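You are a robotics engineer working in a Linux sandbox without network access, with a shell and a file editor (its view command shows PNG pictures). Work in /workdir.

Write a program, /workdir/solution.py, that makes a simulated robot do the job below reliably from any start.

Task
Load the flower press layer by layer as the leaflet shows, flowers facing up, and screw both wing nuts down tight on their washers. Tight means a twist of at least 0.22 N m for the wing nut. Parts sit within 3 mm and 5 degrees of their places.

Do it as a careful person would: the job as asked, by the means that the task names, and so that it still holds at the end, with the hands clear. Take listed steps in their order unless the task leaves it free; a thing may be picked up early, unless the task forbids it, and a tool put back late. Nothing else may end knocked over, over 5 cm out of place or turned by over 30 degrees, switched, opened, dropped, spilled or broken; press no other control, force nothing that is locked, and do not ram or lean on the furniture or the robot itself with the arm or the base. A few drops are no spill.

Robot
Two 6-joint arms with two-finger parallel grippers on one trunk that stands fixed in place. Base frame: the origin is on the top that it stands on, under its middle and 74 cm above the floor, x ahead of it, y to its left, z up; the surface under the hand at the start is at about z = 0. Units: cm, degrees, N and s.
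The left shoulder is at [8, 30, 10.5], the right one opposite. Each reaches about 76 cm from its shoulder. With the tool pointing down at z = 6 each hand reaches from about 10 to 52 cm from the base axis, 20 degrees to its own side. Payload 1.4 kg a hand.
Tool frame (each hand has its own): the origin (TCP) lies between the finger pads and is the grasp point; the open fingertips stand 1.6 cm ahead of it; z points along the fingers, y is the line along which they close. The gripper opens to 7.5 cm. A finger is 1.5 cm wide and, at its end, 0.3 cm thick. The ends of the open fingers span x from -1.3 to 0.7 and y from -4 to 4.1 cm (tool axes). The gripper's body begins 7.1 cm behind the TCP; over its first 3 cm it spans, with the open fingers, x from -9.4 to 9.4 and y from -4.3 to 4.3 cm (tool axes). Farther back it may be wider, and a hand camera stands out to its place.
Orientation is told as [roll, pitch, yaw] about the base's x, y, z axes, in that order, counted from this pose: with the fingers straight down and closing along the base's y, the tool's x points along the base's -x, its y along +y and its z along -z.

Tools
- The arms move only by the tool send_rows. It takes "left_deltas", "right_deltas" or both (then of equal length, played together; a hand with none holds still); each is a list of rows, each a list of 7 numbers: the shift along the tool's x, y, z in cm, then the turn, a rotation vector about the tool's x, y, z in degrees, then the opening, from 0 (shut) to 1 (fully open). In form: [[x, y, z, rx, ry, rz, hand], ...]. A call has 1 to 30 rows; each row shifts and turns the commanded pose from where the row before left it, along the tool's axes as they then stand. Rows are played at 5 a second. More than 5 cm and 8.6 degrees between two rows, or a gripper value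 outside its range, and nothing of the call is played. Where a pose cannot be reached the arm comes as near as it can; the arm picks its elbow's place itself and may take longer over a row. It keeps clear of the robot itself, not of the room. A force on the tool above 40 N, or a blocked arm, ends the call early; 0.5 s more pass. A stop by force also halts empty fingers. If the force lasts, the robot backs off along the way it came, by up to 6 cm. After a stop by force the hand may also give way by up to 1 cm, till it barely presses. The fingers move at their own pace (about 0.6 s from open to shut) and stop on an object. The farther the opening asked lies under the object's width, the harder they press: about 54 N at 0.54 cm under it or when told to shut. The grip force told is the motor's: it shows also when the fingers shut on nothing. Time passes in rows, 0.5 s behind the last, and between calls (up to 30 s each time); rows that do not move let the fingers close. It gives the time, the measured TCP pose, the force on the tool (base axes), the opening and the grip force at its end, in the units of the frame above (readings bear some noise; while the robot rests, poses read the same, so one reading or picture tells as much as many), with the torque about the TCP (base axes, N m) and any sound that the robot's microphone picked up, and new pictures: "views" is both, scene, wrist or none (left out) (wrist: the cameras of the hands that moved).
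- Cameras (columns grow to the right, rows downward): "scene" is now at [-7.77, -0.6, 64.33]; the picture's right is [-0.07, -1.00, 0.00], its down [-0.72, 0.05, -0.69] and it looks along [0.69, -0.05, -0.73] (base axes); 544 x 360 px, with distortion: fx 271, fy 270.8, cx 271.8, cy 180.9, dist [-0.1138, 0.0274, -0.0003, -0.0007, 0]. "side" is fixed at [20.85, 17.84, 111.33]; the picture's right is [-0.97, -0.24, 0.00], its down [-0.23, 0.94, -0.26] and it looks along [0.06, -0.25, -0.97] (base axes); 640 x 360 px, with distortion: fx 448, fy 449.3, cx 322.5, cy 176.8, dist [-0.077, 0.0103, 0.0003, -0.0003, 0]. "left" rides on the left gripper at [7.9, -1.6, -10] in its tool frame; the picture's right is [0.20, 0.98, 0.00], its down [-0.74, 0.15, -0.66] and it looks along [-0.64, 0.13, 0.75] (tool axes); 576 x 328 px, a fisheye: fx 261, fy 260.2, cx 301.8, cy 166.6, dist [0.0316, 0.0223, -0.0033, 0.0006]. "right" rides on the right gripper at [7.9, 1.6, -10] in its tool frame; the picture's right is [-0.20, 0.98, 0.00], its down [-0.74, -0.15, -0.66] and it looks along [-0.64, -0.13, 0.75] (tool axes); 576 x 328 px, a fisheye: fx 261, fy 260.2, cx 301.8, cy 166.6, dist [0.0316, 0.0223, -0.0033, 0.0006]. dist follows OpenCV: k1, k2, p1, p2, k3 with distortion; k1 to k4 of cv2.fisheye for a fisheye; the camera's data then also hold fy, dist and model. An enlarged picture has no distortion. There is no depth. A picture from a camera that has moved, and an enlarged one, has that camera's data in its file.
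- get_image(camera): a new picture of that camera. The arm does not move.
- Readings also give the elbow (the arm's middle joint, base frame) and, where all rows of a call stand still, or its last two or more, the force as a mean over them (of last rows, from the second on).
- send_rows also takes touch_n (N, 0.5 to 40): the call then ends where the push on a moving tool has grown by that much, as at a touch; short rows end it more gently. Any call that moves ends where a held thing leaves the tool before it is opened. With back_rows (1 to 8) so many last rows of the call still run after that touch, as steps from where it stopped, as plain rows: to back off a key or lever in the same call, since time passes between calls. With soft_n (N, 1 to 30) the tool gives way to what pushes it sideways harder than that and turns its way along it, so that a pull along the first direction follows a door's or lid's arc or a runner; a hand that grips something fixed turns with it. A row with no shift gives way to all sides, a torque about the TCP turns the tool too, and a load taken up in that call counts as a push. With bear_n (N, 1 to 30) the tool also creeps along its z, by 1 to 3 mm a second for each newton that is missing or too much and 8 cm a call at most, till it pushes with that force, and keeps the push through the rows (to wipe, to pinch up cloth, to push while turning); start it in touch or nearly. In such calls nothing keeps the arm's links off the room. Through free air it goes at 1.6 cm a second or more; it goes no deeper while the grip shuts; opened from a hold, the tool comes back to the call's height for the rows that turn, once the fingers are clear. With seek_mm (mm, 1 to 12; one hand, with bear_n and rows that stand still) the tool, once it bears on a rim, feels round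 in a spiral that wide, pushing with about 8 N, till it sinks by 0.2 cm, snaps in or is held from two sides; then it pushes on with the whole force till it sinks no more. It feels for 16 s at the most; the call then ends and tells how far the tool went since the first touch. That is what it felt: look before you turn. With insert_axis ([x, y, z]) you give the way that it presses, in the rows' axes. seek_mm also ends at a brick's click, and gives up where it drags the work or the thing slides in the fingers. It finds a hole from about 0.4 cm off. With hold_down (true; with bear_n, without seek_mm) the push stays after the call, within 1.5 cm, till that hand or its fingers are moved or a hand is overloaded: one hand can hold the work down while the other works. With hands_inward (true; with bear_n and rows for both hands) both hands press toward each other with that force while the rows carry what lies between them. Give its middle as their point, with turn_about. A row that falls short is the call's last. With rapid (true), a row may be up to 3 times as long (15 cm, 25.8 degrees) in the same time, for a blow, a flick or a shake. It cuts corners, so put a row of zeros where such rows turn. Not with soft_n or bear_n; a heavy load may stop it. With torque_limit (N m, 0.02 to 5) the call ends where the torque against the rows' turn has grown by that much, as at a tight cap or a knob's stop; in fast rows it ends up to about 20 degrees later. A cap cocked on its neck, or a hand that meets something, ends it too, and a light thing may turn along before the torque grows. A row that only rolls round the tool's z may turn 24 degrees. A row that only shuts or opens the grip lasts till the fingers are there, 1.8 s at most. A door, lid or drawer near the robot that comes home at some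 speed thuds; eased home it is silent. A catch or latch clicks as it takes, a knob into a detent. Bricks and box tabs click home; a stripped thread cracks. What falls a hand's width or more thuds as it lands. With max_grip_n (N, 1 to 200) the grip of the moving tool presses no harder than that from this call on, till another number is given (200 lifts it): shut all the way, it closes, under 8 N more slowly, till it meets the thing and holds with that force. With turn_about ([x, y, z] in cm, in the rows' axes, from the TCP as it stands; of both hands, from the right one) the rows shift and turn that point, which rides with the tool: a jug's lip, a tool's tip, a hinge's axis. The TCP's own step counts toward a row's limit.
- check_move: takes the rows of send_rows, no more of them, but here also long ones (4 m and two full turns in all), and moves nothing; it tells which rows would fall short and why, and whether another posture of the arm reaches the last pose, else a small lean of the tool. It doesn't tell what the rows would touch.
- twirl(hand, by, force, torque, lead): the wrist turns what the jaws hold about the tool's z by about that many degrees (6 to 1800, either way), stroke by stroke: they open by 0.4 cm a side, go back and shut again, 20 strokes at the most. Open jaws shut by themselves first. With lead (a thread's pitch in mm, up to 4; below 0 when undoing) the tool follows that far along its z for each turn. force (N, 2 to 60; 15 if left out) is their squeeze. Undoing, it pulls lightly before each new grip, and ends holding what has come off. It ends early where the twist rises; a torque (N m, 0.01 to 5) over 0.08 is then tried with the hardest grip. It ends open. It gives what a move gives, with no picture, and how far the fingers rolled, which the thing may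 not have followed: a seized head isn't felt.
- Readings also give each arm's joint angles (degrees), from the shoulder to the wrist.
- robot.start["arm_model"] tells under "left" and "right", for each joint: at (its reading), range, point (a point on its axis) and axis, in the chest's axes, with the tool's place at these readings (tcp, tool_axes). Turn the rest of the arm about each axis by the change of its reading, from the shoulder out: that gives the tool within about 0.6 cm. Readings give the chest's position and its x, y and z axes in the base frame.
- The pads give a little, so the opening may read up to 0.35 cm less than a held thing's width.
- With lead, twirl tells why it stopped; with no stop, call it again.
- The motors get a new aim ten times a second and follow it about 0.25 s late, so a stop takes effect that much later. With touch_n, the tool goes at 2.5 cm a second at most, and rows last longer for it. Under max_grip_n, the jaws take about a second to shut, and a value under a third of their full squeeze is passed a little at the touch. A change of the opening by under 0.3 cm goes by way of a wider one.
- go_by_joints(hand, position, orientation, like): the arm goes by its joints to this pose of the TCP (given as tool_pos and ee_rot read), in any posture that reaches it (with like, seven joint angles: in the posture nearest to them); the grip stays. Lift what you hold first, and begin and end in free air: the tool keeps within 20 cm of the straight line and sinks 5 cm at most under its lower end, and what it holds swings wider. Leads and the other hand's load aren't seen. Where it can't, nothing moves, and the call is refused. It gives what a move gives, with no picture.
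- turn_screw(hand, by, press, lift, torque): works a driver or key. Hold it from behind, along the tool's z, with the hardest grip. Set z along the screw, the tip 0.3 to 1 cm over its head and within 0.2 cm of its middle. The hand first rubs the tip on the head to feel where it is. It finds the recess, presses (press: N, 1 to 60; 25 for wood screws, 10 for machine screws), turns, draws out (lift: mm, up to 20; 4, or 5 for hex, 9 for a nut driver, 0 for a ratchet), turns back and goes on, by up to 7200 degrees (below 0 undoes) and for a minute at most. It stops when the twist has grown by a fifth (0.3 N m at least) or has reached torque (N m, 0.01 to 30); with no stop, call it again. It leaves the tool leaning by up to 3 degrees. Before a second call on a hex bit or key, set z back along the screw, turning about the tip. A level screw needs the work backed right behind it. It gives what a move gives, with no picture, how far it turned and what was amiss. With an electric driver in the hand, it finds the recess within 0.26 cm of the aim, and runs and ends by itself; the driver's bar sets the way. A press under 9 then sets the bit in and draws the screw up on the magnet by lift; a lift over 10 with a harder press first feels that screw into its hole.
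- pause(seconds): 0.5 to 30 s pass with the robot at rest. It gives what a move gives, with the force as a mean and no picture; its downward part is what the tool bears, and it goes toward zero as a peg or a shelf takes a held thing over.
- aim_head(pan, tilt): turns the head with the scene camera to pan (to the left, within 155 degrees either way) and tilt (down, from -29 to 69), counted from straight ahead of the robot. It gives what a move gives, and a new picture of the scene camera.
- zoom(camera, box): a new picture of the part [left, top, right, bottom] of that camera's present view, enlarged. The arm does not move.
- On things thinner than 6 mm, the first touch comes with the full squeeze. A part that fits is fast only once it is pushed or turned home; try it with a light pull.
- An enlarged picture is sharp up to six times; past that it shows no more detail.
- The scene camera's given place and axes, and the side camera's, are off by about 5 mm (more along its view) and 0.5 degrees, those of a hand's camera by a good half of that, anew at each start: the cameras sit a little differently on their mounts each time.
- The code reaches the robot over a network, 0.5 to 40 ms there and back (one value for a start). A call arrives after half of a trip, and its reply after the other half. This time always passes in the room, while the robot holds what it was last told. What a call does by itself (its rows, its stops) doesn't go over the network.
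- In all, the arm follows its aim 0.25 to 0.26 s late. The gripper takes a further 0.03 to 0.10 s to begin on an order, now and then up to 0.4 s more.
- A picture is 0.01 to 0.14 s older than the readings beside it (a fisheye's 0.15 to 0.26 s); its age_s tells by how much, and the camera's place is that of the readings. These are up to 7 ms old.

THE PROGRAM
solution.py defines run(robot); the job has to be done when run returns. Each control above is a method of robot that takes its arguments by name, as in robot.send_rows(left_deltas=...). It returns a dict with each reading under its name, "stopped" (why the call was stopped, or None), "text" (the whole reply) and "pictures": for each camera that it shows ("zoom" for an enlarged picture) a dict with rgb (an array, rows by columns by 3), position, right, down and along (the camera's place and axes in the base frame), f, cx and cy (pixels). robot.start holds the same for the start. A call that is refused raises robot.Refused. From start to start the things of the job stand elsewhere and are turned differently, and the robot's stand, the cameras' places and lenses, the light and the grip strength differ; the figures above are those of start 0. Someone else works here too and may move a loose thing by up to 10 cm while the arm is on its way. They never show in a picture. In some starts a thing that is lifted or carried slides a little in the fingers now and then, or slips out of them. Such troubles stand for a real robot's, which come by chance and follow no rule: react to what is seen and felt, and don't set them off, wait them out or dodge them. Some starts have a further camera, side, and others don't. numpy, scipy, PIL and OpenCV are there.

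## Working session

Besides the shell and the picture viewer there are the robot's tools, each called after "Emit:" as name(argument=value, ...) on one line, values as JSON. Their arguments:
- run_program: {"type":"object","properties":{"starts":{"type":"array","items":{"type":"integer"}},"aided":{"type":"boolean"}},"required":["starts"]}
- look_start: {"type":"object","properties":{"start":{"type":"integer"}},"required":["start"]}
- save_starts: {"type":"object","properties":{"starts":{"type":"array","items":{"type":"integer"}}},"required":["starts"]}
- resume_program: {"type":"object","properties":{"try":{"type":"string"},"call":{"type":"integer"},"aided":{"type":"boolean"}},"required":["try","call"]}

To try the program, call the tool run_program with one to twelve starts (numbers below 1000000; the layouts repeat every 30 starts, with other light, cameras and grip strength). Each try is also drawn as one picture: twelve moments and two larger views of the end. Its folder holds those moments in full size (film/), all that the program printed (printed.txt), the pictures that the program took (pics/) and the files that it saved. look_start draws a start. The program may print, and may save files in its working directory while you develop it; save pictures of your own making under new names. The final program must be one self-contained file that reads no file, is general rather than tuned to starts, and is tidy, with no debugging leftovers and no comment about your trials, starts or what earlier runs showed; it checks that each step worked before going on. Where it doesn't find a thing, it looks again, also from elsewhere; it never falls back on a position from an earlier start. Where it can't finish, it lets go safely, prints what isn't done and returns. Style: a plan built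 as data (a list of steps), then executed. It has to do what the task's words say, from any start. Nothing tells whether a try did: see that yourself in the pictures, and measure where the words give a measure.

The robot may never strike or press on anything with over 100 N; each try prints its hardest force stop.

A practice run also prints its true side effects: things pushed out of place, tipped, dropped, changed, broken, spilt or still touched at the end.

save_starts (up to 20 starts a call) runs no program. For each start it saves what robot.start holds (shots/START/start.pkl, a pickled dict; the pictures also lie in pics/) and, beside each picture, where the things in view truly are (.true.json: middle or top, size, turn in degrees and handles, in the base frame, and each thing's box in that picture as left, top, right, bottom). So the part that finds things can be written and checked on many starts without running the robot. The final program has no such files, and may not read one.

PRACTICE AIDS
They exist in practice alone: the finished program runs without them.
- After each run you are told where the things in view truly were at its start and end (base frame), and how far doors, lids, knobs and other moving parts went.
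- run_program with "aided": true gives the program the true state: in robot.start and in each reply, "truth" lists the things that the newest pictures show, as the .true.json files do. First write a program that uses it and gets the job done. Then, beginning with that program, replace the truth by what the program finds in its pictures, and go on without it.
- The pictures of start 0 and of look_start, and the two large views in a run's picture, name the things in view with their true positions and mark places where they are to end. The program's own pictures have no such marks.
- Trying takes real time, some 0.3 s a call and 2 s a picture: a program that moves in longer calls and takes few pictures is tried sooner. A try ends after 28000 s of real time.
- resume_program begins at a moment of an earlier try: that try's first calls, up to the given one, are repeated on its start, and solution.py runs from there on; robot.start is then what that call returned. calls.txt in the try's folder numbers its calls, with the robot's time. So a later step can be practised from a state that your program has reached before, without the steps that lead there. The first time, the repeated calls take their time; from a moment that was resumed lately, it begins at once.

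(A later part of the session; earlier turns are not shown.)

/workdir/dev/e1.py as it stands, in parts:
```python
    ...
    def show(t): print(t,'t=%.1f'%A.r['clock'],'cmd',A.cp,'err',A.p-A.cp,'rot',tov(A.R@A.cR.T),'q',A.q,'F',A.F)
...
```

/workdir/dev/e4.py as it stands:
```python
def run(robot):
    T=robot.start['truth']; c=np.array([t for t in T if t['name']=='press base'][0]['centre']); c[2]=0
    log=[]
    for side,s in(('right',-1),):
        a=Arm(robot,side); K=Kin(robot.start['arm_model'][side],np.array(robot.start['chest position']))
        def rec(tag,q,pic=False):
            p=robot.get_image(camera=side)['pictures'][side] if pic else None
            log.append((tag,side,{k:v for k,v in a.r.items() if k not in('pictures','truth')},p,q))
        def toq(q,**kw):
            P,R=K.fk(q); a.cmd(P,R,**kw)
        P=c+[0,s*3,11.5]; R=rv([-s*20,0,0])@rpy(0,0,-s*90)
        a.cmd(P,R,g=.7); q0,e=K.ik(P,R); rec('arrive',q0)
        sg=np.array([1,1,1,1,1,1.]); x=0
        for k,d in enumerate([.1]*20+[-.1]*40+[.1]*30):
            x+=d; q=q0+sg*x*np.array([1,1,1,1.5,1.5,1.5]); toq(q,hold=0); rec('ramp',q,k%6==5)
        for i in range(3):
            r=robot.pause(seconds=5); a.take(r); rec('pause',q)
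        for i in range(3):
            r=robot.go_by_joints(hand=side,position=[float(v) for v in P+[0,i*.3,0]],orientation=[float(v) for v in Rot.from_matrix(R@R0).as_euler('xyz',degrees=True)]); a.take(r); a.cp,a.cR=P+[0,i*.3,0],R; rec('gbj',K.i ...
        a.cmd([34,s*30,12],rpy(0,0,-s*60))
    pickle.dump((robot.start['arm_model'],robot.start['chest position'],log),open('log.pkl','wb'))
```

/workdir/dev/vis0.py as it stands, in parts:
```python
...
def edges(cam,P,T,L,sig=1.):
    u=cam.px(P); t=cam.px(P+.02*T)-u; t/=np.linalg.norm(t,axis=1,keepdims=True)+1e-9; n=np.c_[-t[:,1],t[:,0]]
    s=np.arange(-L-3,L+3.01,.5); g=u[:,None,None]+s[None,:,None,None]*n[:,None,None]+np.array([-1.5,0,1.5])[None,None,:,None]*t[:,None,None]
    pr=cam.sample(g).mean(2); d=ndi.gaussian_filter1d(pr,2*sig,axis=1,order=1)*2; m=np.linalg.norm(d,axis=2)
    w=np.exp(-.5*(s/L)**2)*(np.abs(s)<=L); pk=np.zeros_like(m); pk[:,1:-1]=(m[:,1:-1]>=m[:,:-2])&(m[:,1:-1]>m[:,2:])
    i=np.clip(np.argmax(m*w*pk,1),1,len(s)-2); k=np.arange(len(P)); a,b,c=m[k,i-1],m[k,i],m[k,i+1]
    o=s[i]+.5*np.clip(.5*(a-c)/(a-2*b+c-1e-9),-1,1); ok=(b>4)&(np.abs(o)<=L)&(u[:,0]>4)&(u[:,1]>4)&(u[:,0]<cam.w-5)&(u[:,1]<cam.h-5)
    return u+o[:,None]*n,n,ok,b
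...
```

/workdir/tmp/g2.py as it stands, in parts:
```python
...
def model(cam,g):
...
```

```bash
cd /workdir; mkdir -p src; cat > src/a_base.py <<'E'
"""Loads the flower press as its leaflet shows and screws both wing nuts tight.

Lengths are in cm and angles in degrees. The working frame is the drawing board's: its origin is
on the table under the press, its y axis runs along the press. Poses are 4 x 4 matrices.
"""
import itertools

import cv2
import numpy as np
from scipy import ndimage

X, Y, Z = np.eye(3)
DOWN = np.diag([-1.0, 1.0, -1.0])


class Trouble(Exception):
    """A step did not work out."""


# ---------------------------------------------------------------- poses

def turn(vector):
    return cv2.Rodrigues(np.radians(np.asarray(vector, float)))[0]


def turn_of(matrix):
    sine = (matrix - matrix.T)[[2, 0, 1], [1, 2, 0]] / 2
    cosine = (np.trace(matrix) - 1) / 2
    if cosine < -0.9:
        return np.degrees(cv2.Rodrigues(np.ascontiguousarray(matrix))[0].ravel())
    size = np.linalg.norm(sine) + 1e-15
    return np.degrees(sine / size * np.arctan2(size, cosine))


def squared(matrix):
    u, _, v = np.linalg.svd(np.asarray(matrix, float))
    return u @ v


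def pose(place=(0, 0, 0), axes=np.eye(3)):
    result = np.eye(4)
    result[:3, :3], result[:3, 3] = axes, place
    return result


def inverse(p):
    return pose(-p[:3, :3].T @ p[:3, 3], p[:3, :3].T)


def carry(p, points):
    return np.asarray(points, float) @ p[:3, :3].T + p[:3, 3]


def nudged(p, step):
    """The pose shifted by step[:3] and turned about its own origin by step[3:]."""
    return pose(p[:3, 3] + step[:3], turn(step[3:6]) @ p[:3, :3])


def shifted(p, shift):
    return pose(p[:3, 3] + shift, p[:3, :3])


def step_to(target, start):
    return np.r_[target[:3, 3] - start[:3, 3], turn_of(target[:3, :3] @ start[:3, :3].T)]


def heading(vector):
    return np.degrees(np.arctan2(vector[1], vector[0]))


def slope(p):
    """The angle between the pose's z axis and the vertical."""
    return np.degrees(np.arccos(np.clip(p[2, 2], -1, 1)))


def wrapped(angle, period=360):
    return (angle + period / 2) % period - period / 2


def length(vector):
    return np.linalg.norm(vector, axis=-1)


def unit(vector):
    return vector / (length(vector)[..., None] + 1e-12)


def grid(*spans):
    """All combinations of values, each span given as (reach, step) or as 0."""
    values = [np.arange(-round(s[0] / s[1]), round(s[0] / s[1]) + 1) * s[1] if s else [0.0] for s in spans]
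    return np.array(list(itertools.product(*values)))


class Frame:
    """A pose relative to a parent frame, or to the board."""

    def __init__(self, local, parent=None):
        self.local, self.parent = local, parent

    @property
    def world(self):
        return self.local if self.parent is None else self.parent.world @ self.local

    @property
    def place(self):
        return self.world[:3, 3]

    def attach(self, parent):
        self.local = self.world if parent is None else inverse(parent.world) @ self.world
        self.parent = parent

E
cat > src/c_vision.py <<'E'

# ---------------------------------------------------------------- pictures and model fitting

def camera_pose(picture):
    axes = np.array([picture["right"], picture["down"], picture["along"]], float).T
    return pose(picture["position"], squared(axes))


class View:
    """A picture, the frame of its camera, and a mask of what the robot hides in it."""

    def __init__(self, picture, frame):
        self.frame = frame
        self.image = picture["rgb"].astype(np.float32)
        self.size = np.array(self.image.shape[1::-1])
        self.focal = np.array([picture["f"], picture.get("fy", picture["f"])])
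        self.centre = np.array([picture["cx"], picture["cy"]])
        self.model, self.dist = picture.get("model"), picture.get("dist")
        self.mask = np.zeros(self.image.shape[:2], np.uint8)
        self.maps = {}

    def project(self, points):
        """Pixels of points that are given in the camera's axes."""
        k, side = self.dist, points[..., :2]
        if self.model == "fisheye":
            radius = length(side) + 1e-9
            angle = np.minimum(np.arctan2(radius, points[..., 2]), 1.7)
            a = angle * angle
            flat = side * (angle * (1 + a * (k[0] + a * (k[1] + a * (k[2] + a * k[3])))) / radius)[..., None]
        else:
            flat = side / np.maximum(points[..., 2:], 0.1)
            if k is not None:
                x, y = flat[..., 0], flat[..., 1]
                a = np.minimum(x * x + y * y, 4)
                gain = 1 + a * (k[0] + a * (k[1] + a * k[4]))
                flat = np.stack([x * gain + 2 * k[2] * x * y + k[3] * (a + 2 * x * x),
                                 y * gain + 2 * k[3] * x * y + k[2] * (a + 2 * y * y)], -1)
        return flat * self.focal + self.centre

    def pixels(self, points, frame=None):
        to_camera = inverse(self.frame.world)
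        return self.project(carry(to_camera if frame is None else to_camera @ frame.world, points))

    def sample(self, pixels, image=None):
        image = self.image if image is None else image
        where = np.clip(pixels, -1, 4000).reshape(len(pixels), -1, 2).astype(np.float32)
        values = cv2.remap(image, where, None, cv2.INTER_LINEAR, borderMode=cv2.BORDER_REPLICATE)
        return values.reshape(*pixels.shape[:-1], -1)

    def shows(self, pixels):
        inside = np.all((pixels > 3) & (pixels < self.size - 4), -1)
        at = np.clip(pixels, 0, self.size - 1).astype(int)
        return inside & (self.mask[at[..., 1], at[..., 0]] == 0)

    def hide(self, points, frame=None, margin=2):
        """Masks the convex hull of the points."""
        hull = cv2.convexHull(np.clip(self.pixels(points, frame), -9000, 9000).astype(np.int32))
        cv2.fillConvexPoly(self.mask, hull, 1)
        cv2.polylines(self.mask, [hull], True, 1, 2 * margin)

    def edge_maps(self, blur):
        """Capped edge strength across each of eight directions."""
        if blur not in self.maps:
            smooth = cv2.GaussianBlur(self.image, (0, 0), 1.0)
            gx, gy = cv2.Sobel(smooth, -1, 1, 0) / 8, cv2.Sobel(smooth, -1, 0, 1) / 8
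            xx, xy, yy = (gx * gx).sum(2), (gx * gy).sum(2), (gy * gy).sum(2)
            maps = []
            for a in np.arange(8) * np.pi / 8:
                c, s = np.float32(np.cos(a)), np.float32(np.sin(a))
                across = np.sqrt(np.abs(c * c * xx + 2 * c * s * xy + s * s * yy))
                along = np.sqrt(np.abs(s * s * xx - 2 * c * s * xy + c * c * yy))
                strength = np.clip((across - along) / 12, 0, 1)
                strength[self.mask > 0] = 0.1
                maps.append(cv2.GaussianBlur(strength, (0, 0), blur))
            self.maps[blur] = np.array(maps)
        return self.maps[blur]


class Trace:
    """The stretches of a thing's outline that a view should show."""

    def __init__(self, view, thing, others):
        self.view, self.thing = view, thing
        eye = view.frame.place
        points, steps = thing.shape.outline(carry(inverse(thing.world), eye))
        at = view.pixels(points, thing)
        seen = view.shows(at)
        for other in others:
            if other.shape.blocks and seen.any():
                into = inverse(other.world)
                seen[seen] = ~other.shape.hides(carry(into @ thing.world, points[seen]), carry(into, eye))
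        self.points, self.at = points[seen], at[seen]
        along = (view.pixels(self.points + 0.05 * steps[seen], thing) - self.at) * 20
        self.weight = np.minimum(length(along) / 3, 1)
        self.along = unit(along)
        self.normal = self.along[:, ::-1] * [-1, 1]

    def snap(self, reach):
        """Finds, across the outline, the clearest edge within so many pixels."""
        offsets = np.arange(-reach - 3, reach + 3.01, 0.5)
        lines = (self.at[:, None, None] + offsets[:, None, None] * self.normal[:, None, None]
                 + np.array([-1.0, 0, 1.0])[:, None] * self.along[:, None, None])
        profile = self.view.sample(lines).mean(2)
        strength = length(ndimage.gaussian_filter1d(profile, 1.6, axis=1, order=1)) * 2
        peak = np.zeros(strength.shape, bool)
        peak[:, 1:-1] = (strength[:, 1:-1] >= strength[:, :-2]) & (strength[:, 1:-1] > strength[:, 2:])
        worth = peak * np.sqrt(strength) * np.exp(-0.5 * (offsets / reach) ** 2) * (np.abs(offsets) <= reach)
        best, row = np.clip(worth.argmax(1), 1, len(offsets) - 2), np.arange(len(self.at))
        before, top, after = (strength[row, best + i] for i in (-1, 0, 1))
        offset = offsets[best] + 0.5 * np.clip(0.5 * (before - after) / (before - 2 * top + after - 1e-9), -1, 1)
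        self.edge = self.at + offset[:, None] * self.normal
        self.trust = self.weight * np.clip(top / 3 - 1, 0, 1) * (np.abs(offset) <= reach) * self.view.shows(self.edge)

    def misses(self):
        return ((self.view.pixels(self.points, self.thing) - self.edge) * self.normal).sum(1)


def traces_of(views, things, others):
    traces = [Trace(view, thing, others) for view in views for thing in things]
    return [trace for trace in traces if len(trace.points) > 2]


def search(views, things, frame, steps, others=(), blur=1.5):
    """Moves the frame by that one of the steps which lays the outlines best on edges."""
    traces, start = traces_of(views, things, others), frame.local
    scores = np.zeros(len(steps))
    for trace in traces:
        stride = max(1, len(trace.points) * len(steps) // 400000, int(0.7 / trace.weight.mean()))
        trace.points, trace.weight = trace.points[::stride], trace.weight[::stride] * stride
        trace.bin = np.round(np.arctan2(*trace.normal[::stride].T[::-1]) / (np.pi / 8)).astype(int) % 8
    candidates = [nudged(start, step) for step in steps]
    placed = {}
    for used in {t.thing for t in traces} | {t.view.frame for t in traces}:
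        worlds = []
        for frame.local in candidates if depends(used, frame) else [start]:
            worlds.append(used.world)
        placed[used] = np.array(worlds)
    for trace in traces:
        into = np.linalg.inv(placed[trace.view.frame]) @ placed[trace.thing]
        at = trace.view.project(trace.points @ into[:, :3, :3].transpose(0, 2, 1) + into[:, None, :3, 3])
        at = np.clip(np.rint(at), 0, trace.view.size - 1).astype(int)
        scores += trace.view.edge_maps(blur)[trace.bin, at[..., 1], at[..., 0]] @ trace.weight
    frame.local = candidates[int(scores.argmax())] if traces else start
    return scores.max() / (sum(trace.weight.sum() for trace in traces) + 1e-9)


def depends(frame, ancestor):
    return frame is not None and (frame is ancestor or depends(frame.parent, ancestor))


def fit(views, things, free, others=(), reaches=(6, 4, 3, 2, 2), expected=None):
    """Adjusts the free frames, {frame: spreads}, until the outlines lie on edges.

    Returns, for each thing, the share of its outline that lies on an edge and how much of it shows.
    """
    expected = {frame: frame.local for frame in free} | (expected or {})
    spread = np.concatenate([np.asarray(s, float) for s in free.values()]) + 1e-4
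    traces = []
    for reach in reaches:
        traces = traces_of(views, things, others)
        if not traces:
            break
        for trace in traces:
            trace.snap(reach)
        misses = [trace.misses() for trace in traces]
        columns = []
        for frame in free:
            start = frame.local
            moved = [depends(t.thing, frame) != depends(t.view.frame, frame) for t in traces]
            for axis in np.eye(6):
                frame.local = nudged(start, 1e-3 * axis)
                columns.append(np.concatenate([(t.misses() - miss) * 1e3 if moves else 0 * miss
                                               for t, miss, moves in zip(traces, misses, moved)]))
            frame.local = start
        jacobian, miss = np.array(columns).T, np.concatenate(misses)
        trust = np.concatenate([trace.trust for trace in traces])
        off = np.concatenate([step_to(frame.local, expected[frame]) for frame in free])
        step = np.zeros(len(off))
        for scale in reach * np.array([0.6, 0.45, 0.3, 0.25, 0.25]):
            weight = trust / (1 + ((miss + jacobian @ step) / scale) ** 2) / (1 + scale ** 2)
            normal = jacobian.T @ (jacobian * weight[:, None]) + np.diag(spread ** -2)
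            step = -np.linalg.solve(normal, jacobian.T @ (weight * miss) + off / spread ** 2)
        for frame, part in zip(free, step.reshape(-1, 6)):
            frame.local = nudged(frame.local, part)
    shown = {thing: sum(t.weight.sum() for t in traces if t.thing is thing) for thing in things}
    met = {thing: sum(t.trust @ (np.abs(t.misses()) < 1) for t in traces if t.thing is thing) for thing in things}
    return {thing: (met[thing] / (shown[thing] + 1e-9), shown[thing]) for thing in things}

E
cat > src/b_shapes.py <<'E'

# ---------------------------------------------------------------- shapes of the things

def line(start, end, spacing=0.3, trim=0.12):
    """Points along an edge, and the step from each to the next."""
    start, end = np.array(start, float), np.array(end, float)
    span = length(end - start)
    count = max(2, int(span / spacing))
    share = np.linspace(trim / span, 1 - trim / span, count)[:, None]
    return start + share * (end - start), np.tile((end - start) / count, (count, 1))


def ring(middle, radius, count=20):
    angle = np.arange(count) * 2 * np.pi / count
    out = np.c_[np.cos(angle), np.sin(angle), 0 * angle]
    return middle + radius * out, np.cross(Z, out) * radius * 2 * np.pi / count


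def joined(pieces):
    return np.vstack([p[0] for p in pieces]), np.vstack([p[1] for p in pieces])


def corners(low, high):
    return np.array(list(itertools.product(*zip(low, high))), float)


class Shape:
    """Boxes, upright posts (x, y, radius, foot, top) and level rims (x, y, z, radius)."""

    def __init__(self, boxes=(), posts=(), rims=()):
        self.blocks = [np.array(box, float) for box in boxes]
        self.posts, self.rims = posts, rims
        self.edges = []
        for box, along, i, j in itertools.product(self.blocks, range(3), (0, 1), (0, 1)):
            first, second = (along + 1) % 3, (along + 2) % 3
            ends = box.copy()
            ends[:, first], ends[:, second] = box[i, first], box[j, second]
            faces = [(first, 2 * i - 1, box[i, first]), (second, 2 * j - 1, box[j, second])]
            self.edges.append((faces, line(*ends)))

    def outline(self, eye):
        pieces = [points for faces, points in self.edges
                  if sum(sign * (eye[axis] - level) > 0 for axis, sign, level in faces) == 1]
        for x, y, radius, foot, top in self.posts:
            side = unit(np.cross(Z, eye - [x, y, 0])) * radius
            pieces += [line([x, y, foot] + s * side, [x, y, top] + s * side, 0.15, 0.05) for s in (-1, 1)]
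        pieces += [ring(np.array(rim[:3]), rim[3], 16 if rim[3] < 0.6 else 40) for rim in self.rims]
        return joined(pieces)

    def hides(self, points, eye):
        boxes = np.array(self.blocks)[:, :, None]
        rays = eye - points + 1e-9
        a, b = (boxes[:, 0] + 0.02 - points) / rays, (boxes[:, 1] - 0.02 - points) / rays
        enter, leave = np.minimum(a, b).max(2), np.maximum(a, b).min(2)
        return ((leave > enter) & (leave > 0) & (enter < 1)).any(0)


class Thing(Frame):
    def __init__(self, kind, shape, local, parent=None):
        super().__init__(local, parent)
        self.kind, self.shape = kind, shape


BOARD_TOP, RAIL_TOP, BASE_TOP, BOLT_TOP, PEG_TOP = 1.8, 2.6, 3.8, 8.5, 2.75
BOARD_BOX = np.array([[-19.5, -38, 0], [13.5, 38, BOARD_TOP]])
HALF_WIDTH, HALF_LENGTH, BOLT_Y = 2.6, 8.8, 7.3
WASHER_RADIUS, WASHER_THICKNESS = 1.1, 0.25


def board_shape():
    boxes = [BOARD_BOX]
    for s in (-1, 1):
        boxes.append(np.sort([[2.68 * s, -7.48, BOARD_TOP], [3.48 * s, 7.48, 2.7]], 0))
        boxes.append(np.sort([[-1.56, 8.88 * s, BOARD_TOP], [1.56, 9.68 * s, 2.7]], 0))
        for y in (20.3 * s, 30.7 * s):
            boxes.append([[-18.3, y - 0.38, BOARD_TOP], [12.4 if s > 0 else 4.1, y + 0.38, RAIL_TOP]])
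    return Shape(boxes, [(-11, y, 0.27, BOARD_TOP, PEG_TOP - 0.15) for y in (-9, 9)])


def press_shape():
    return Shape([[[-HALF_WIDTH, -HALF_LENGTH, BOARD_TOP], [HALF_WIDTH, HALF_LENGTH, BASE_TOP]]],
                 [(0, y, 0.29, BASE_TOP, BOLT_TOP - 0.15) for y in (-BOLT_Y, BOLT_Y)])


def strip_shape(thickness):
    half = np.array([HALF_WIDTH, HALF_LENGTH, thickness / 2])
    return Shape([[-half, half]], rims=[(0, y, half[2], 0.4) for y in (-BOLT_Y, BOLT_Y)])

E
cat > tmp/lib.py <<'E'
import pickle,json,glob,time,sys
for f in sorted(glob.glob('/workdir/src/*.py')): exec(compile(open(f).read(),f,'exec'))
np.set_printoptions(precision=2,suppress=True,linewidth=200)
def rpy(r,p,y): return turn(Z*y)@turn(Y*p)@turn(X*r)@DOWN
def overlay(view,things,others=(),sc=2,gamma=1,mask=True):
    im=cv2.resize((255*(view.image/255)**gamma).astype(np.uint8),None,fx=sc,fy=sc,interpolation=cv2.INTER_CUBIC)
    if mask:
        cs,_=cv2.findContours(cv2.resize(view.mask,None,fx=sc,fy=sc,interpolation=cv2.INTER_NEAREST),cv2.RETR_LIST,cv2.CHAIN_APPROX_SIMPLE); cv2.drawContours(im,cs,-1,(0,255,255),1)
    for t in traces_of([view],things,others):
        t.snap(2); good=(np.abs(t.misses())<1)&(t.trust>0)
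        for u,g in zip((t.at+.5)*sc-.5,good): cv2.circle(im,(int(u[0]*16),int(u[1]*16)),14,(0,200,0) if g else (255,0,0),-1,cv2.LINE_AA,4)
    return im
def sheet(ims,cols,out='/workdir/tmp/a.png'):
    h=max(i.shape[0] for i in ims); w=max(i.shape[1] for i in ims); M=np.zeros(((len(ims)+cols-1)//cols*h,cols*w,3),np.uint8)
    for k,i in enumerate(ims): M[k//cols*h:k//cols*h+i.shape[0],k%cols*w:k%cols*w+i.shape[1]]=i
    cv2.imwrite(out,M[...,::-1])
E
cat > tmp/f2.py <<'E'
exec(open('tmp/lib.py').read())
from scipy.optimize import least_squares
# finger vertices (x, thickness, z)
P0=dict(ax=.4,at=.25,az=1.6,bx=.7,bt=.6,bz=-.8,cx=1.9,ct=2.2,cz=-5,ex=-.45,fx=-2.2,ft=.1)
class Fg:
    blocks=[]
    def __init__(s,p,gap): s.p,s.gap=p,gap
    def outline(s,eye):
        p=s.p; out=[]
        for sg in(-1,1):
            V=lambda x,t,z:[x,sg*(s.gap/2+t),z]
            A,B,C=V(p['ax'],p['at'],p['az']),V(p['bx'],p['bt'],p['bz']),V(p['cx'],p['ct'],p['cz']); Ai,E,F=V(p['ax'],0,p['az']),V(p['ex'],0,p['az']),V(p['fx'],p['ft'],-3)
            def L(a,b,n,t0=.1,t1=.9):
                a,b=np.array(a),np.array(b); return a+np.linspace(t0,t1,n)[:,None]*(b-a),np.tile((b-a)/n,(n,1))
            out+=[L(A,B,14),L(B,C,14),L(A,Ai,3,.35,.65)]
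            if s.gap>6: out+=[L(Ai,E,6,.2,.8),L(E,F,16)]
        return joined(out)
data=[];M=[];M0=[]
def add(pic,r,side,key,keys={}):
    if key not in keys:
        m=inverse(pose(r[side+'_tool_pos'],rpy(*r[side+'_ee_rot'])))@camera_pose(pic); s=1 if side=='right' else -1
        m[:3,3]=[7.86,1.63*s,-10.03]; keys[key]=len(M); M.append(Frame(m)); M0.append(m)
    data.append((View(pic,M[keys[key]]),r[side+'_finger_gap'],keys[key]))
for k in range(30):
    st=pickle.load(open(f'shots/{k}/start.pkl','rb'))
    for s in('left','right'): add(st['pictures'][s],st,s,(k,s))
for k in(1,5):
    for tag,side,r,p,c in pickle.load(open(f'runs/006_start{k}/log.pkl','rb')):
        if tag in('open','shut','half'):
            add(p,r,side,(k,side)); print(tag,r[side+'_finger_gap'])
p=dict(P0); keys=list(p)
def things(gap,p): return [Thing('f',Fg(p,gap),pose())]
for m in M:
    d=[x for x in data if M[x[2]] is m][0]; search([d[0]],things(d[1],p),m,grid((.6,.1),(.6,.1),0,0,0,0))
for it,reach in enumerate((8,6,5,4,3,3,2,2,2)):
    tr=[]
    for v,gap,k in data:
        t=Trace(v,things(gap,p)[0],[]); t.snap(reach); tr.append(t)
    def res(pp,i):
        v,gap,k=data[i]; t=tr[i]; pts=Fg(pp,gap).outline(None)[0]; assert len(pts)==len(t.points)
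        return ((v.pixels(pts)-t.edge)*t.normal).sum(1)
    n=len(keys); N=n+6*len(M); H=np.zeros((N,N)); g=np.zeros(N); allr=[]
    for i,(v,gap,k) in enumerate(data):
        r=res(p,i); J=[(res({**p,kk:p[kk]+1e-3},i)-r)*1e3 for kk in keys]; s0=M[k].local
        for e in np.eye(6): M[k].local=nudged(s0,e*1e-3); J.append((res(p,i)-r)*1e3)
        M[k].local=s0; J=np.array(J).T; w=(tr[i].trust>0)/(1+(r/(reach/3))**2)*(5 if gap<6 else 1); ix=np.r_[:n,n+6*k:n+6*k+6]
        H[np.ix_(ix,ix)]+=J.T@(J*w[:,None]); g[ix]+=J.T@(w*r); allr.append(r)
    sp=np.r_[np.ones(n)*.5,np.tile([.17,.17,.17,.2,.2,.2],len(M))]; off=np.r_[[p[k]-P0[k] for k in keys],np.concatenate([step_to(m.local,m0) for m,m0 in zip(M,M0)])]
    d=-np.linalg.solve(H+np.diag(sp**-2),g+off/sp**2)
    for k,x in zip(keys,d): p[k]+=x
    for m,x in zip(M,d[n:].reshape(-1,6)): m.local=nudged(m.local,x)
    print({k:round(float(v),2) for k,v in p.items()},np.median(np.abs(np.concatenate(allr))).round(2))
o=np.array([step_to(m.local,m0) for m,m0 in zip(M,M0)]); print(o[::2].mean(0),o[1::2].mean(0),o.std(0))
sheet([overlay(v,things(gap,p),sc=3,gamma=.6)[270:750,500:1300] for v,gap,k in [data[i] for i in(0,3,60,61,62,64)]],2)
E
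python3 tmp/f2.py
```

```text
open 7.51
shut 0.0
half 3.0
open 7.51
shut 0.0
half 3.0
open 7.51
shut 0.0
half 3.0
open 7.51
shut 0.0
half 3.0
{'ax': 0.55, 'at': 0.23, 'az': 1.42, 'bx': 0.78, 'bt': 0.63, 'bz': -1.39, 'cx': 2.05, 'ct': 1.99, 'cz': -5.02, 'ex': -0.64, 'fx': -2.75, 'ft': -0.08} 1.98
{'ax': 0.58, 'at': 0.23, 'az': 1.43, 'bx': 0.79, 'bt': 0.64, 'bz': -1.59, 'cx': 2.16, 'ct': 1.89, 'cz': -5.01, 'ex': -0.67, 'fx': -3.66, 'ft': 0.0} 0.93
{'ax': 0.59, 'at': 0.23, 'az': 1.43, 'bx': 0.8, 'bt': 0.67, 'bz': -1.73, 'cx': 2.21, 'ct': 1.84, 'cz': -5.0, 'ex': -0.7, 'fx': -4.0, 'ft': 0.04} 0.62
{'ax': 0.6, 'at': 0.23, 'az': 1.43, 'bx': 0.8, 'bt': 0.68, 'bz': -1.8, 'cx': 2.23, 'ct': 1.83, 'cz': -4.98, 'ex': -0.72, 'fx': -4.09, 'ft': 0.06} 0.47
{'ax': 0.6, 'at': 0.24, 'az': 1.43, 'bx': 0.8, 'bt': 0.69, 'bz': -1.83, 'cx': 2.24, 'ct': 1.84, 'cz': -4.97, 'ex': -0.72, 'fx': -4.13, 'ft': 0.07} 0.4
{'ax': 0.6, 'at': 0.24, 'az': 1.44, 'bx': 0.8, 'bt': 0.7, 'bz': -1.87, 'cx': 2.24, 'ct': 1.84, 'cz': -4.97, 'ex': -0.72, 'fx': -4.14, 'ft': 0.08} 0.37
{'ax': 0.59, 'at': 0.25, 'az': 1.44, 'bx': 0.79, 'bt': 0.7, 'bz': -1.87, 'cx': 2.23, 'ct': 1.87, 'cz': -4.97, 'ex': -0.72, 'fx': -4.16, 'ft': 0.08} 0.34
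{'ax': 0.59, 'at': 0.25, 'az': 1.44, 'bx': 0.78, 'bt': 0.71, 'bz': -1.88, 'cx': 2.23, 'ct': 1.88, 'cz': -4.96, 'ex': -0.72, 'fx': -4.19, 'ft': 0.09} 0.32
{'ax': 0.59, 'at': 0.25, 'az': 1.44, 'bx': 0.78, 'bt': 0.72, 'bz': -1.88, 'cx': 2.22, 'ct': 1.9, 'cz': -4.96, 'ex': -0.72, 'fx': -4.2, 'ft': 0.09} 0.31
[ 0.03  0.09  0.04 -0.02 -0.05  0.01] [-0.02 -0.   -0.04 -0.11  0.04  0.01] [0.23 0.16 0.29 0.1  0.16 0.11]
```

View /workdir/tmp/a.png

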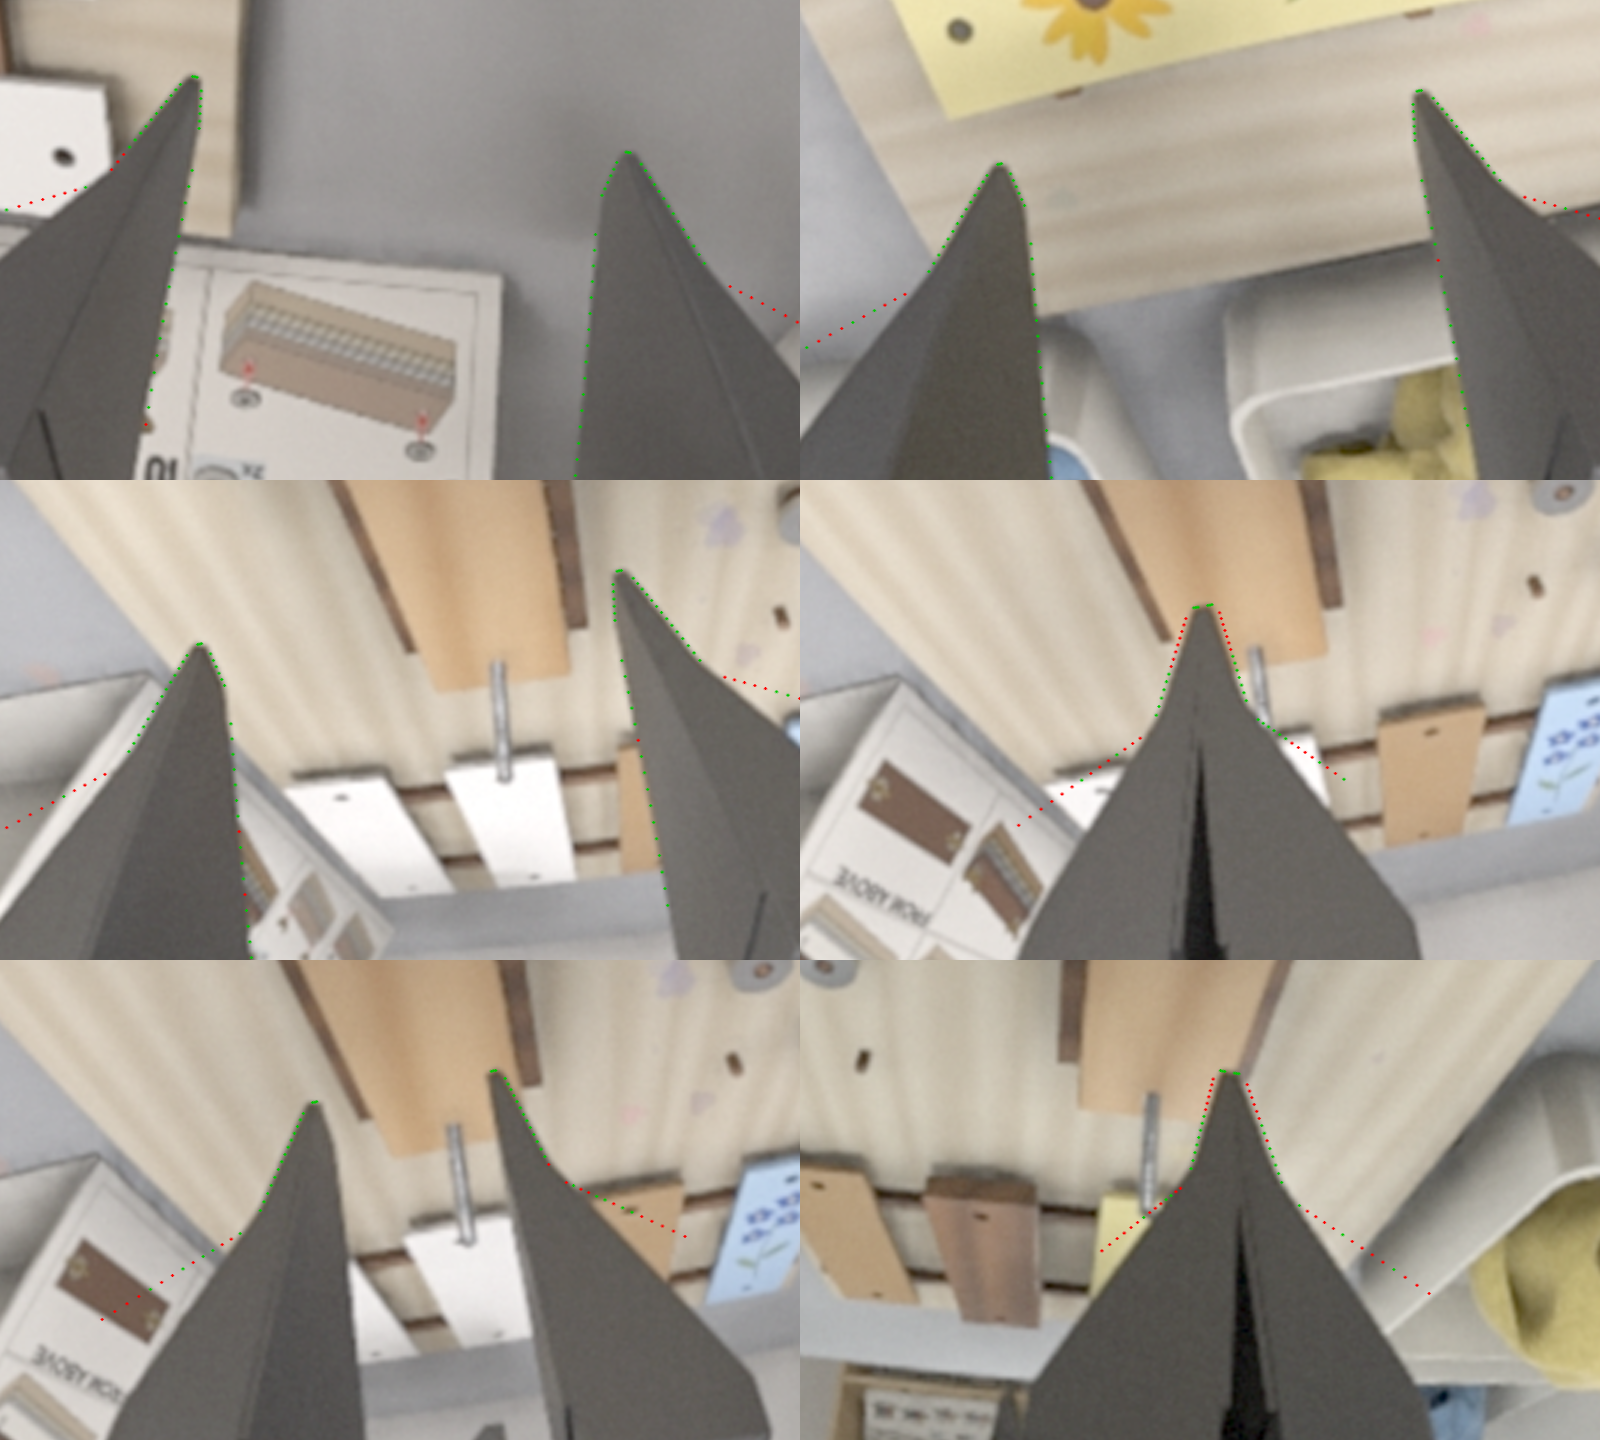

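```bash
cd /workdir; sed -i 's/^P0=.*/P0=dict(ax=.6,at=.25,az=1.5,bx=.7,bt=.7,bz=-1.7,cx=.8,ct=2.2,cz=-6,ex=-.7,fx=-4.1,ft=.1)/; s/r\[side+._finger_gap.\],keys/(r[side+"_finger_gap"] or -.15),keys/; s/(8,6,5,4,3,3,2,2,2)/(8,8,6,6,5,4,3,3,2,2,2,2,2,2)/' tmp/f2.py; sed -i 's/\[270:750,500:1300\]/[270:900,300:1500][::1,::1]/; s/for i in(0,3,60,61,62,64)\]\],2)/for i in(0,3,61,62)]],2); cv2.imwrite("tmp\/a.png",cv2.resize(cv2.imread("tmp\/a.png"),None,fx=.7,fy=.7,interpolation=cv2.INTER_AREA))/' tmp/f2.py; python3 tmp/f2.py | tail -5
```

```text
{'ax': 0.62, 'at': 0.26, 'az': 1.48, 'bx': 0.68, 'bt': 0.71, 'bz': -1.29, 'cx': 0.69, 'ct': 2.6, 'cz': -5.84, 'ex': -0.7, 'fx': -4.36, 'ft': 0.13} 0.13
{'ax': 0.62, 'at': 0.26, 'az': 1.48, 'bx': 0.68, 'bt': 0.71, 'bz': -1.29, 'cx': 0.69, 'ct': 2.6, 'cz': -5.84, 'ex': -0.7, 'fx': -4.36, 'ft': 0.13} 0.13
{'ax': 0.62, 'at': 0.26, 'az': 1.48, 'bx': 0.68, 'bt': 0.71, 'bz': -1.29, 'cx': 0.69, 'ct': 2.6, 'cz': -5.84, 'ex': -0.7, 'fx': -4.36, 'ft': 0.13} 0.13
{'ax': 0.62, 'at': 0.26, 'az': 1.48, 'bx': 0.68, 'bt': 0.71, 'bz': -1.29, 'cx': 0.69, 'ct': 2.6, 'cz': -5.84, 'ex': -0.7, 'fx': -4.36, 'ft': 0.13} 0.13
[-0.01  0.08 -0.   -0.06 -0.01  0.03] [ 0.01  0.    0.   -0.11  0.01  0.  ] [0.25 0.16 0.26 0.11 0.1  0.11]
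```

View /workdir/tmp/a.png

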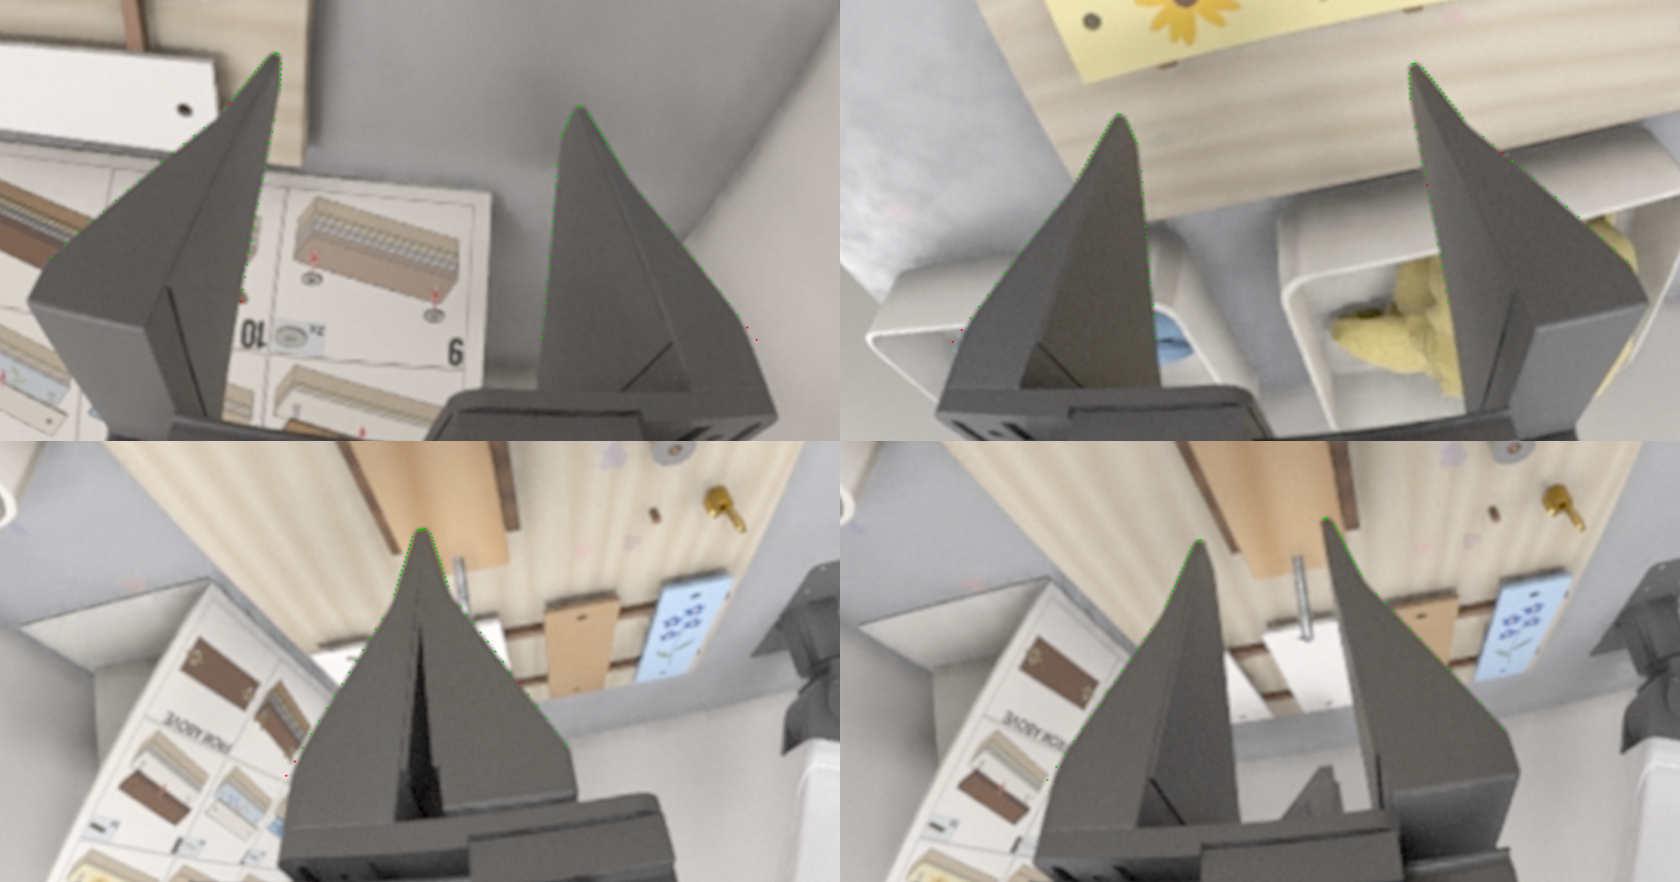

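```bash
cd /workdir; cat >> src/b_shapes.py <<'E'

class Fingers:
    """The silhouette of the fingers in the tool's axes, as the hand's camera sees it."""
    blocks = ()
    TIP = 1.55

    def __init__(self, gap):
        self.gap = gap

    def outline(self, eye):
        pieces = []
        for s in (-1, 1):
            tip, knee, root, front, back, heel = self.placed(s, [
                (0.62, 0.26, 1.48), (0.68, 0.71, -1.29), (0.69, 2.3, -5.1),
                (0.62, 0, 1.48), (-0.7, 0, 1.48), (-4.36, 0.13, -3)])
            pieces += [line(tip, knee, 0.15, 0.3), line(knee, root, 0.2, 0.4), line(tip, front, 0.08, 0.09),
                       line(front, back, 0.2, 0.25), line(back, heel, 0.25, 0.5)]
        return joined(pieces)

    def placed(self, side, points):
        return (np.array(points, float) + [0, self.gap / 2, 0]) * [1, side, 1]

    def hulls(self):
        levels = [(self.TIP, -0.7, 0.28), (-1.3, -3.0, 0.72), (-5.8, -6.6, 2.65), (-7.1, -7.6, 2.7)]
        slices = [corners((back, 0, z), (0.7, thick, z)) for z, back, thick in levels]
        body = [corners((-9.4, y, -10), (1.0, y + 3.5, -6.9)) for y in (-7, -3.5, 0, 3.5)]
        return [self.placed(s, np.vstack(pair)) for s in (-1, 1) for pair in zip(slices, slices[1:])] + body

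E
cat > src/d_kin.py <<'E'

# ---------------------------------------------------------------- arms

JOINTS = [0, 1, 3, 4, 5, 6]


def read_pose(reply, side):
    roll, pitch, yaw = reply[side + "_ee_rot"]
    return pose(reply[side + "_tool_pos"], turn(Z * yaw) @ turn(Y * pitch) @ turn(X * roll) @ DOWN)


class Chain:
    """The arm's kinematics in the robot's base frame."""

    def __init__(self, model, chest):
        self.home, self.limits = np.array(model["at"])[JOINTS], np.array(model["range"])[JOINTS]
        self.points, self.axes = np.array(model["point"])[JOINTS] + chest, unit(np.array(model["axis"])[JOINTS])
        self.tool = pose(np.array(model["tcp"]) + chest, squared(np.array(model["tool_axes"]).T))

    def links(self, angles):
        """The tool's pose, and a point on each joint's axis with that axis."""
        rotation, shift, points, axes = np.eye(3), np.zeros(3), [], []
        for axis, point, angle in zip(self.axes, self.points, angles - self.home):
            points.append(rotation @ point + shift)
            axes.append(rotation @ axis)
            rotation = rotation @ turn(axis * angle)
            shift = points[-1] - rotation @ point
        return pose(shift, rotation) @ self.tool, np.array(points), np.array(axes)

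    def forward(self, angles):
        return self.links(angles)[0]

    def jacobian(self, angles):
        tool, points, axes = self.links(angles)
        return tool, np.vstack([np.radians(np.cross(axes, tool[:3, 3] - points)).T, axes.T])

    def solve(self, target, angles):
        """Joint angles near the given ones that reach the pose, limits aside; None if there are none."""
        for _ in range(30):
            tool, jacobian = self.jacobian(angles)
            miss = step_to(target, tool)
            if np.abs(miss).max() < 1e-3:
                return angles
            step = np.linalg.solve(jacobian.T @ jacobian + 1e-4 * np.eye(6), jacobian.T @ miss)
            angles = angles + step * min(1, 25 / np.abs(step).max())
        return None

    def room(self, angles):
        """The least distance of a joint from its limit."""
        return np.minimum(angles - self.limits[:, 0], self.limits[:, 1] - angles).min()

E
cat > tmp/j2.py <<'E'
exec(open('tmp/lib.py').read())
def kit():
    th=[Thing('board',board_shape(),pose()),Thing('press',press_shape(),pose())]
    for x,y,t in [(-15,25.5,.4),(-6.8,25.5,.4),(1.4,25.5,.4),(9.6,25.5,.4),(-15,-25.5,.4),(-6.8,-25.5,1.2),(1.4,-25.5,.4)]: th.append(Thing('s',strip_shape(t),pose([x,y,2.6+t/2])))
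    for y in(-3,3): th.append(Thing('w',Shape(rims=[(0,0,0,1.1),(0,0,0,.34)]),pose([-11,y,2.99])))
    return th
def mount(st,side):
    m0=inverse(read_pose(st,side))@camera_pose(st['pictures'][side]); m=Frame(m0); v=View(st['pictures'][side],m); f=[Thing('f',Fingers(st[side+'_finger_gap']),pose())]
    search([v],f,m,grid((.9,.1),(.7,.1),0,0,0,0)); q=fit([v],f,{m:[.3]*3+[.2]*3},reaches=(6,5,4,3,2,2),expected={m:m0}); return m.local,q[f[0]]
B=pose([-37.5,3,0])
def pnp(p,r,side,M,th,guess):
    tool=Frame(guess); cam=Frame(M,tool); v=View(p,cam)
    for h in Fingers(r[side+'_finger_gap']).hulls(): v.hide(h,tool,3)
    cam.attach(None); search([v],th,cam,grid(0,0,0,(6,1.2),(6,1.2),(7.2,1.2)),th,2.5)
    q=fit([v],th,{cam:[1]*3+[3]*3},th,(12,9,7,5,3,2,2)); return cam.local@inverse(M),sum(a*b for a,b in q.values())/sum(b for a,b in q.values()),v
if __name__=='__main__':
  out=[]
  for k in(1,5,6):
    st=pickle.load(open(f'shots/{k}/start.pkl','rb')); th=kit()
    for side in('right','left'):
      M,qq=mount(st,side); K=Chain(st['arm_model'][side],np.array(st['chest position'])); print(k,side,M[:3,3],qq)
      logs=[('005',[l for l in pickle.load(open(f'runs/005_start{k}/log.pkl','rb')) if l[2] is not None])]
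      if side=='right': logs.append(('007',pickle.load(open(f'runs/007_start{k}/log.pkl','rb'))[2]))
      for name,log in logs:
        for tag,s,r,p,c in log:
            if p is None or s!=side: continue
            t0=time.time(); T,good,v=pnp(p,r,side,M,th,B@read_pose(r,side)); qr=K.solve(read_pose(r,side),np.array(r[side+'_joint angles'])[JOINTS]); qt=K.solve(inverse(B)@T,qr)
            out.append((k,side,name,qr,inverse(B)@T,good))
            if k==1: print(name,tag,qr,qt-qr,round(good,2),round(time.time()-t0,2))
  pickle.dump(out,open('tmp/pnp2.pkl','wb')); sheet([overlay(v,th,th,2)],1)
E
python3 tmp/j2.py
```

```text
1 right [  8.1    1.63 -10.14] (np.float64(0.9687476598149302), np.float64(126.86855874918233))
005 pose [ 30.76  23.89  82.71  74.1   88.85 -58.15] [-1.09  0.6  -0.89  1.53 -0.7   1.27] 0.94 0.4
005 pose [ 21.91  31.37  81.85  62.17  76.73 -67.06] [-0.66  1.05 -1.73  2.24 -0.17  1.33] 0.77 0.41
005 pose [ 32.4    3.12 116.78  52.87  76.77 -56.9 ] [ 0.15  1.29 -1.06  1.03 -0.11  2.18] 0.55 0.48
005 pose [ 48.37  33.25  72.8   73.01  88.49 -41.82] [-1.06  0.71 -0.74  1.04 -0.37  0.81] 0.82 0.41
005 pose [ 54.8   54.49  41.07  84.66  91.97 -34.21] [-1.1   1.22 -1.8   2.47  0.29  1.09] 0.87 0.34
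005 pose [50.48 49.33 49.36 74.26 91.02  3.45] [-0.56  1.27 -1.89  1.84  0.32  0.89] 0.78 0.45
005 pose [40.38 54.3  40.18 84.67 89.13 39.49] [-0.49  1.57 -2.54  2.04  0.06  1.12] 0.78 0.5
005 pose [47.99 36.77 74.57 70.5  90.06 47.48] [-1.04  1.06 -0.63  1.58  0.04  0.92] 0.78 0.54
005 pose [ 61.91  32.49  80.56  68.2   89.95 -26.69] [-1.06  0.53  0.2   1.16  0.21  1.31] 0.76 0.33
005 pose [ 63.65  19.94 100.51  55.02  89.62 -44.34] [-1.33  0.36  0.13  1.16  0.14  1.07] 0.74 0.36
005 pose [ 41.19  46.44  46.98  77.09  77.74 -47.06] [-0.91  0.91 -1.45  2.21 -0.18  1.08] 0.72 0.54
005 pose [ 40.92  62.03  20.14  85.52  77.84 -47.21] [-0.71  1.01 -2.52  1.95 -0.32  0.97] 0.72 0.46Traceback (most recent call last):
  File "/workdir/tmp/j2.py", line 29, in <module>
    if k==1: print(name,tag,qr,qt-qr,round(good,2),round(time.time()-t0,2))
                               ~~^~~
TypeError: unsupported operand type(s) for -: 'NoneType' and 'float'
```

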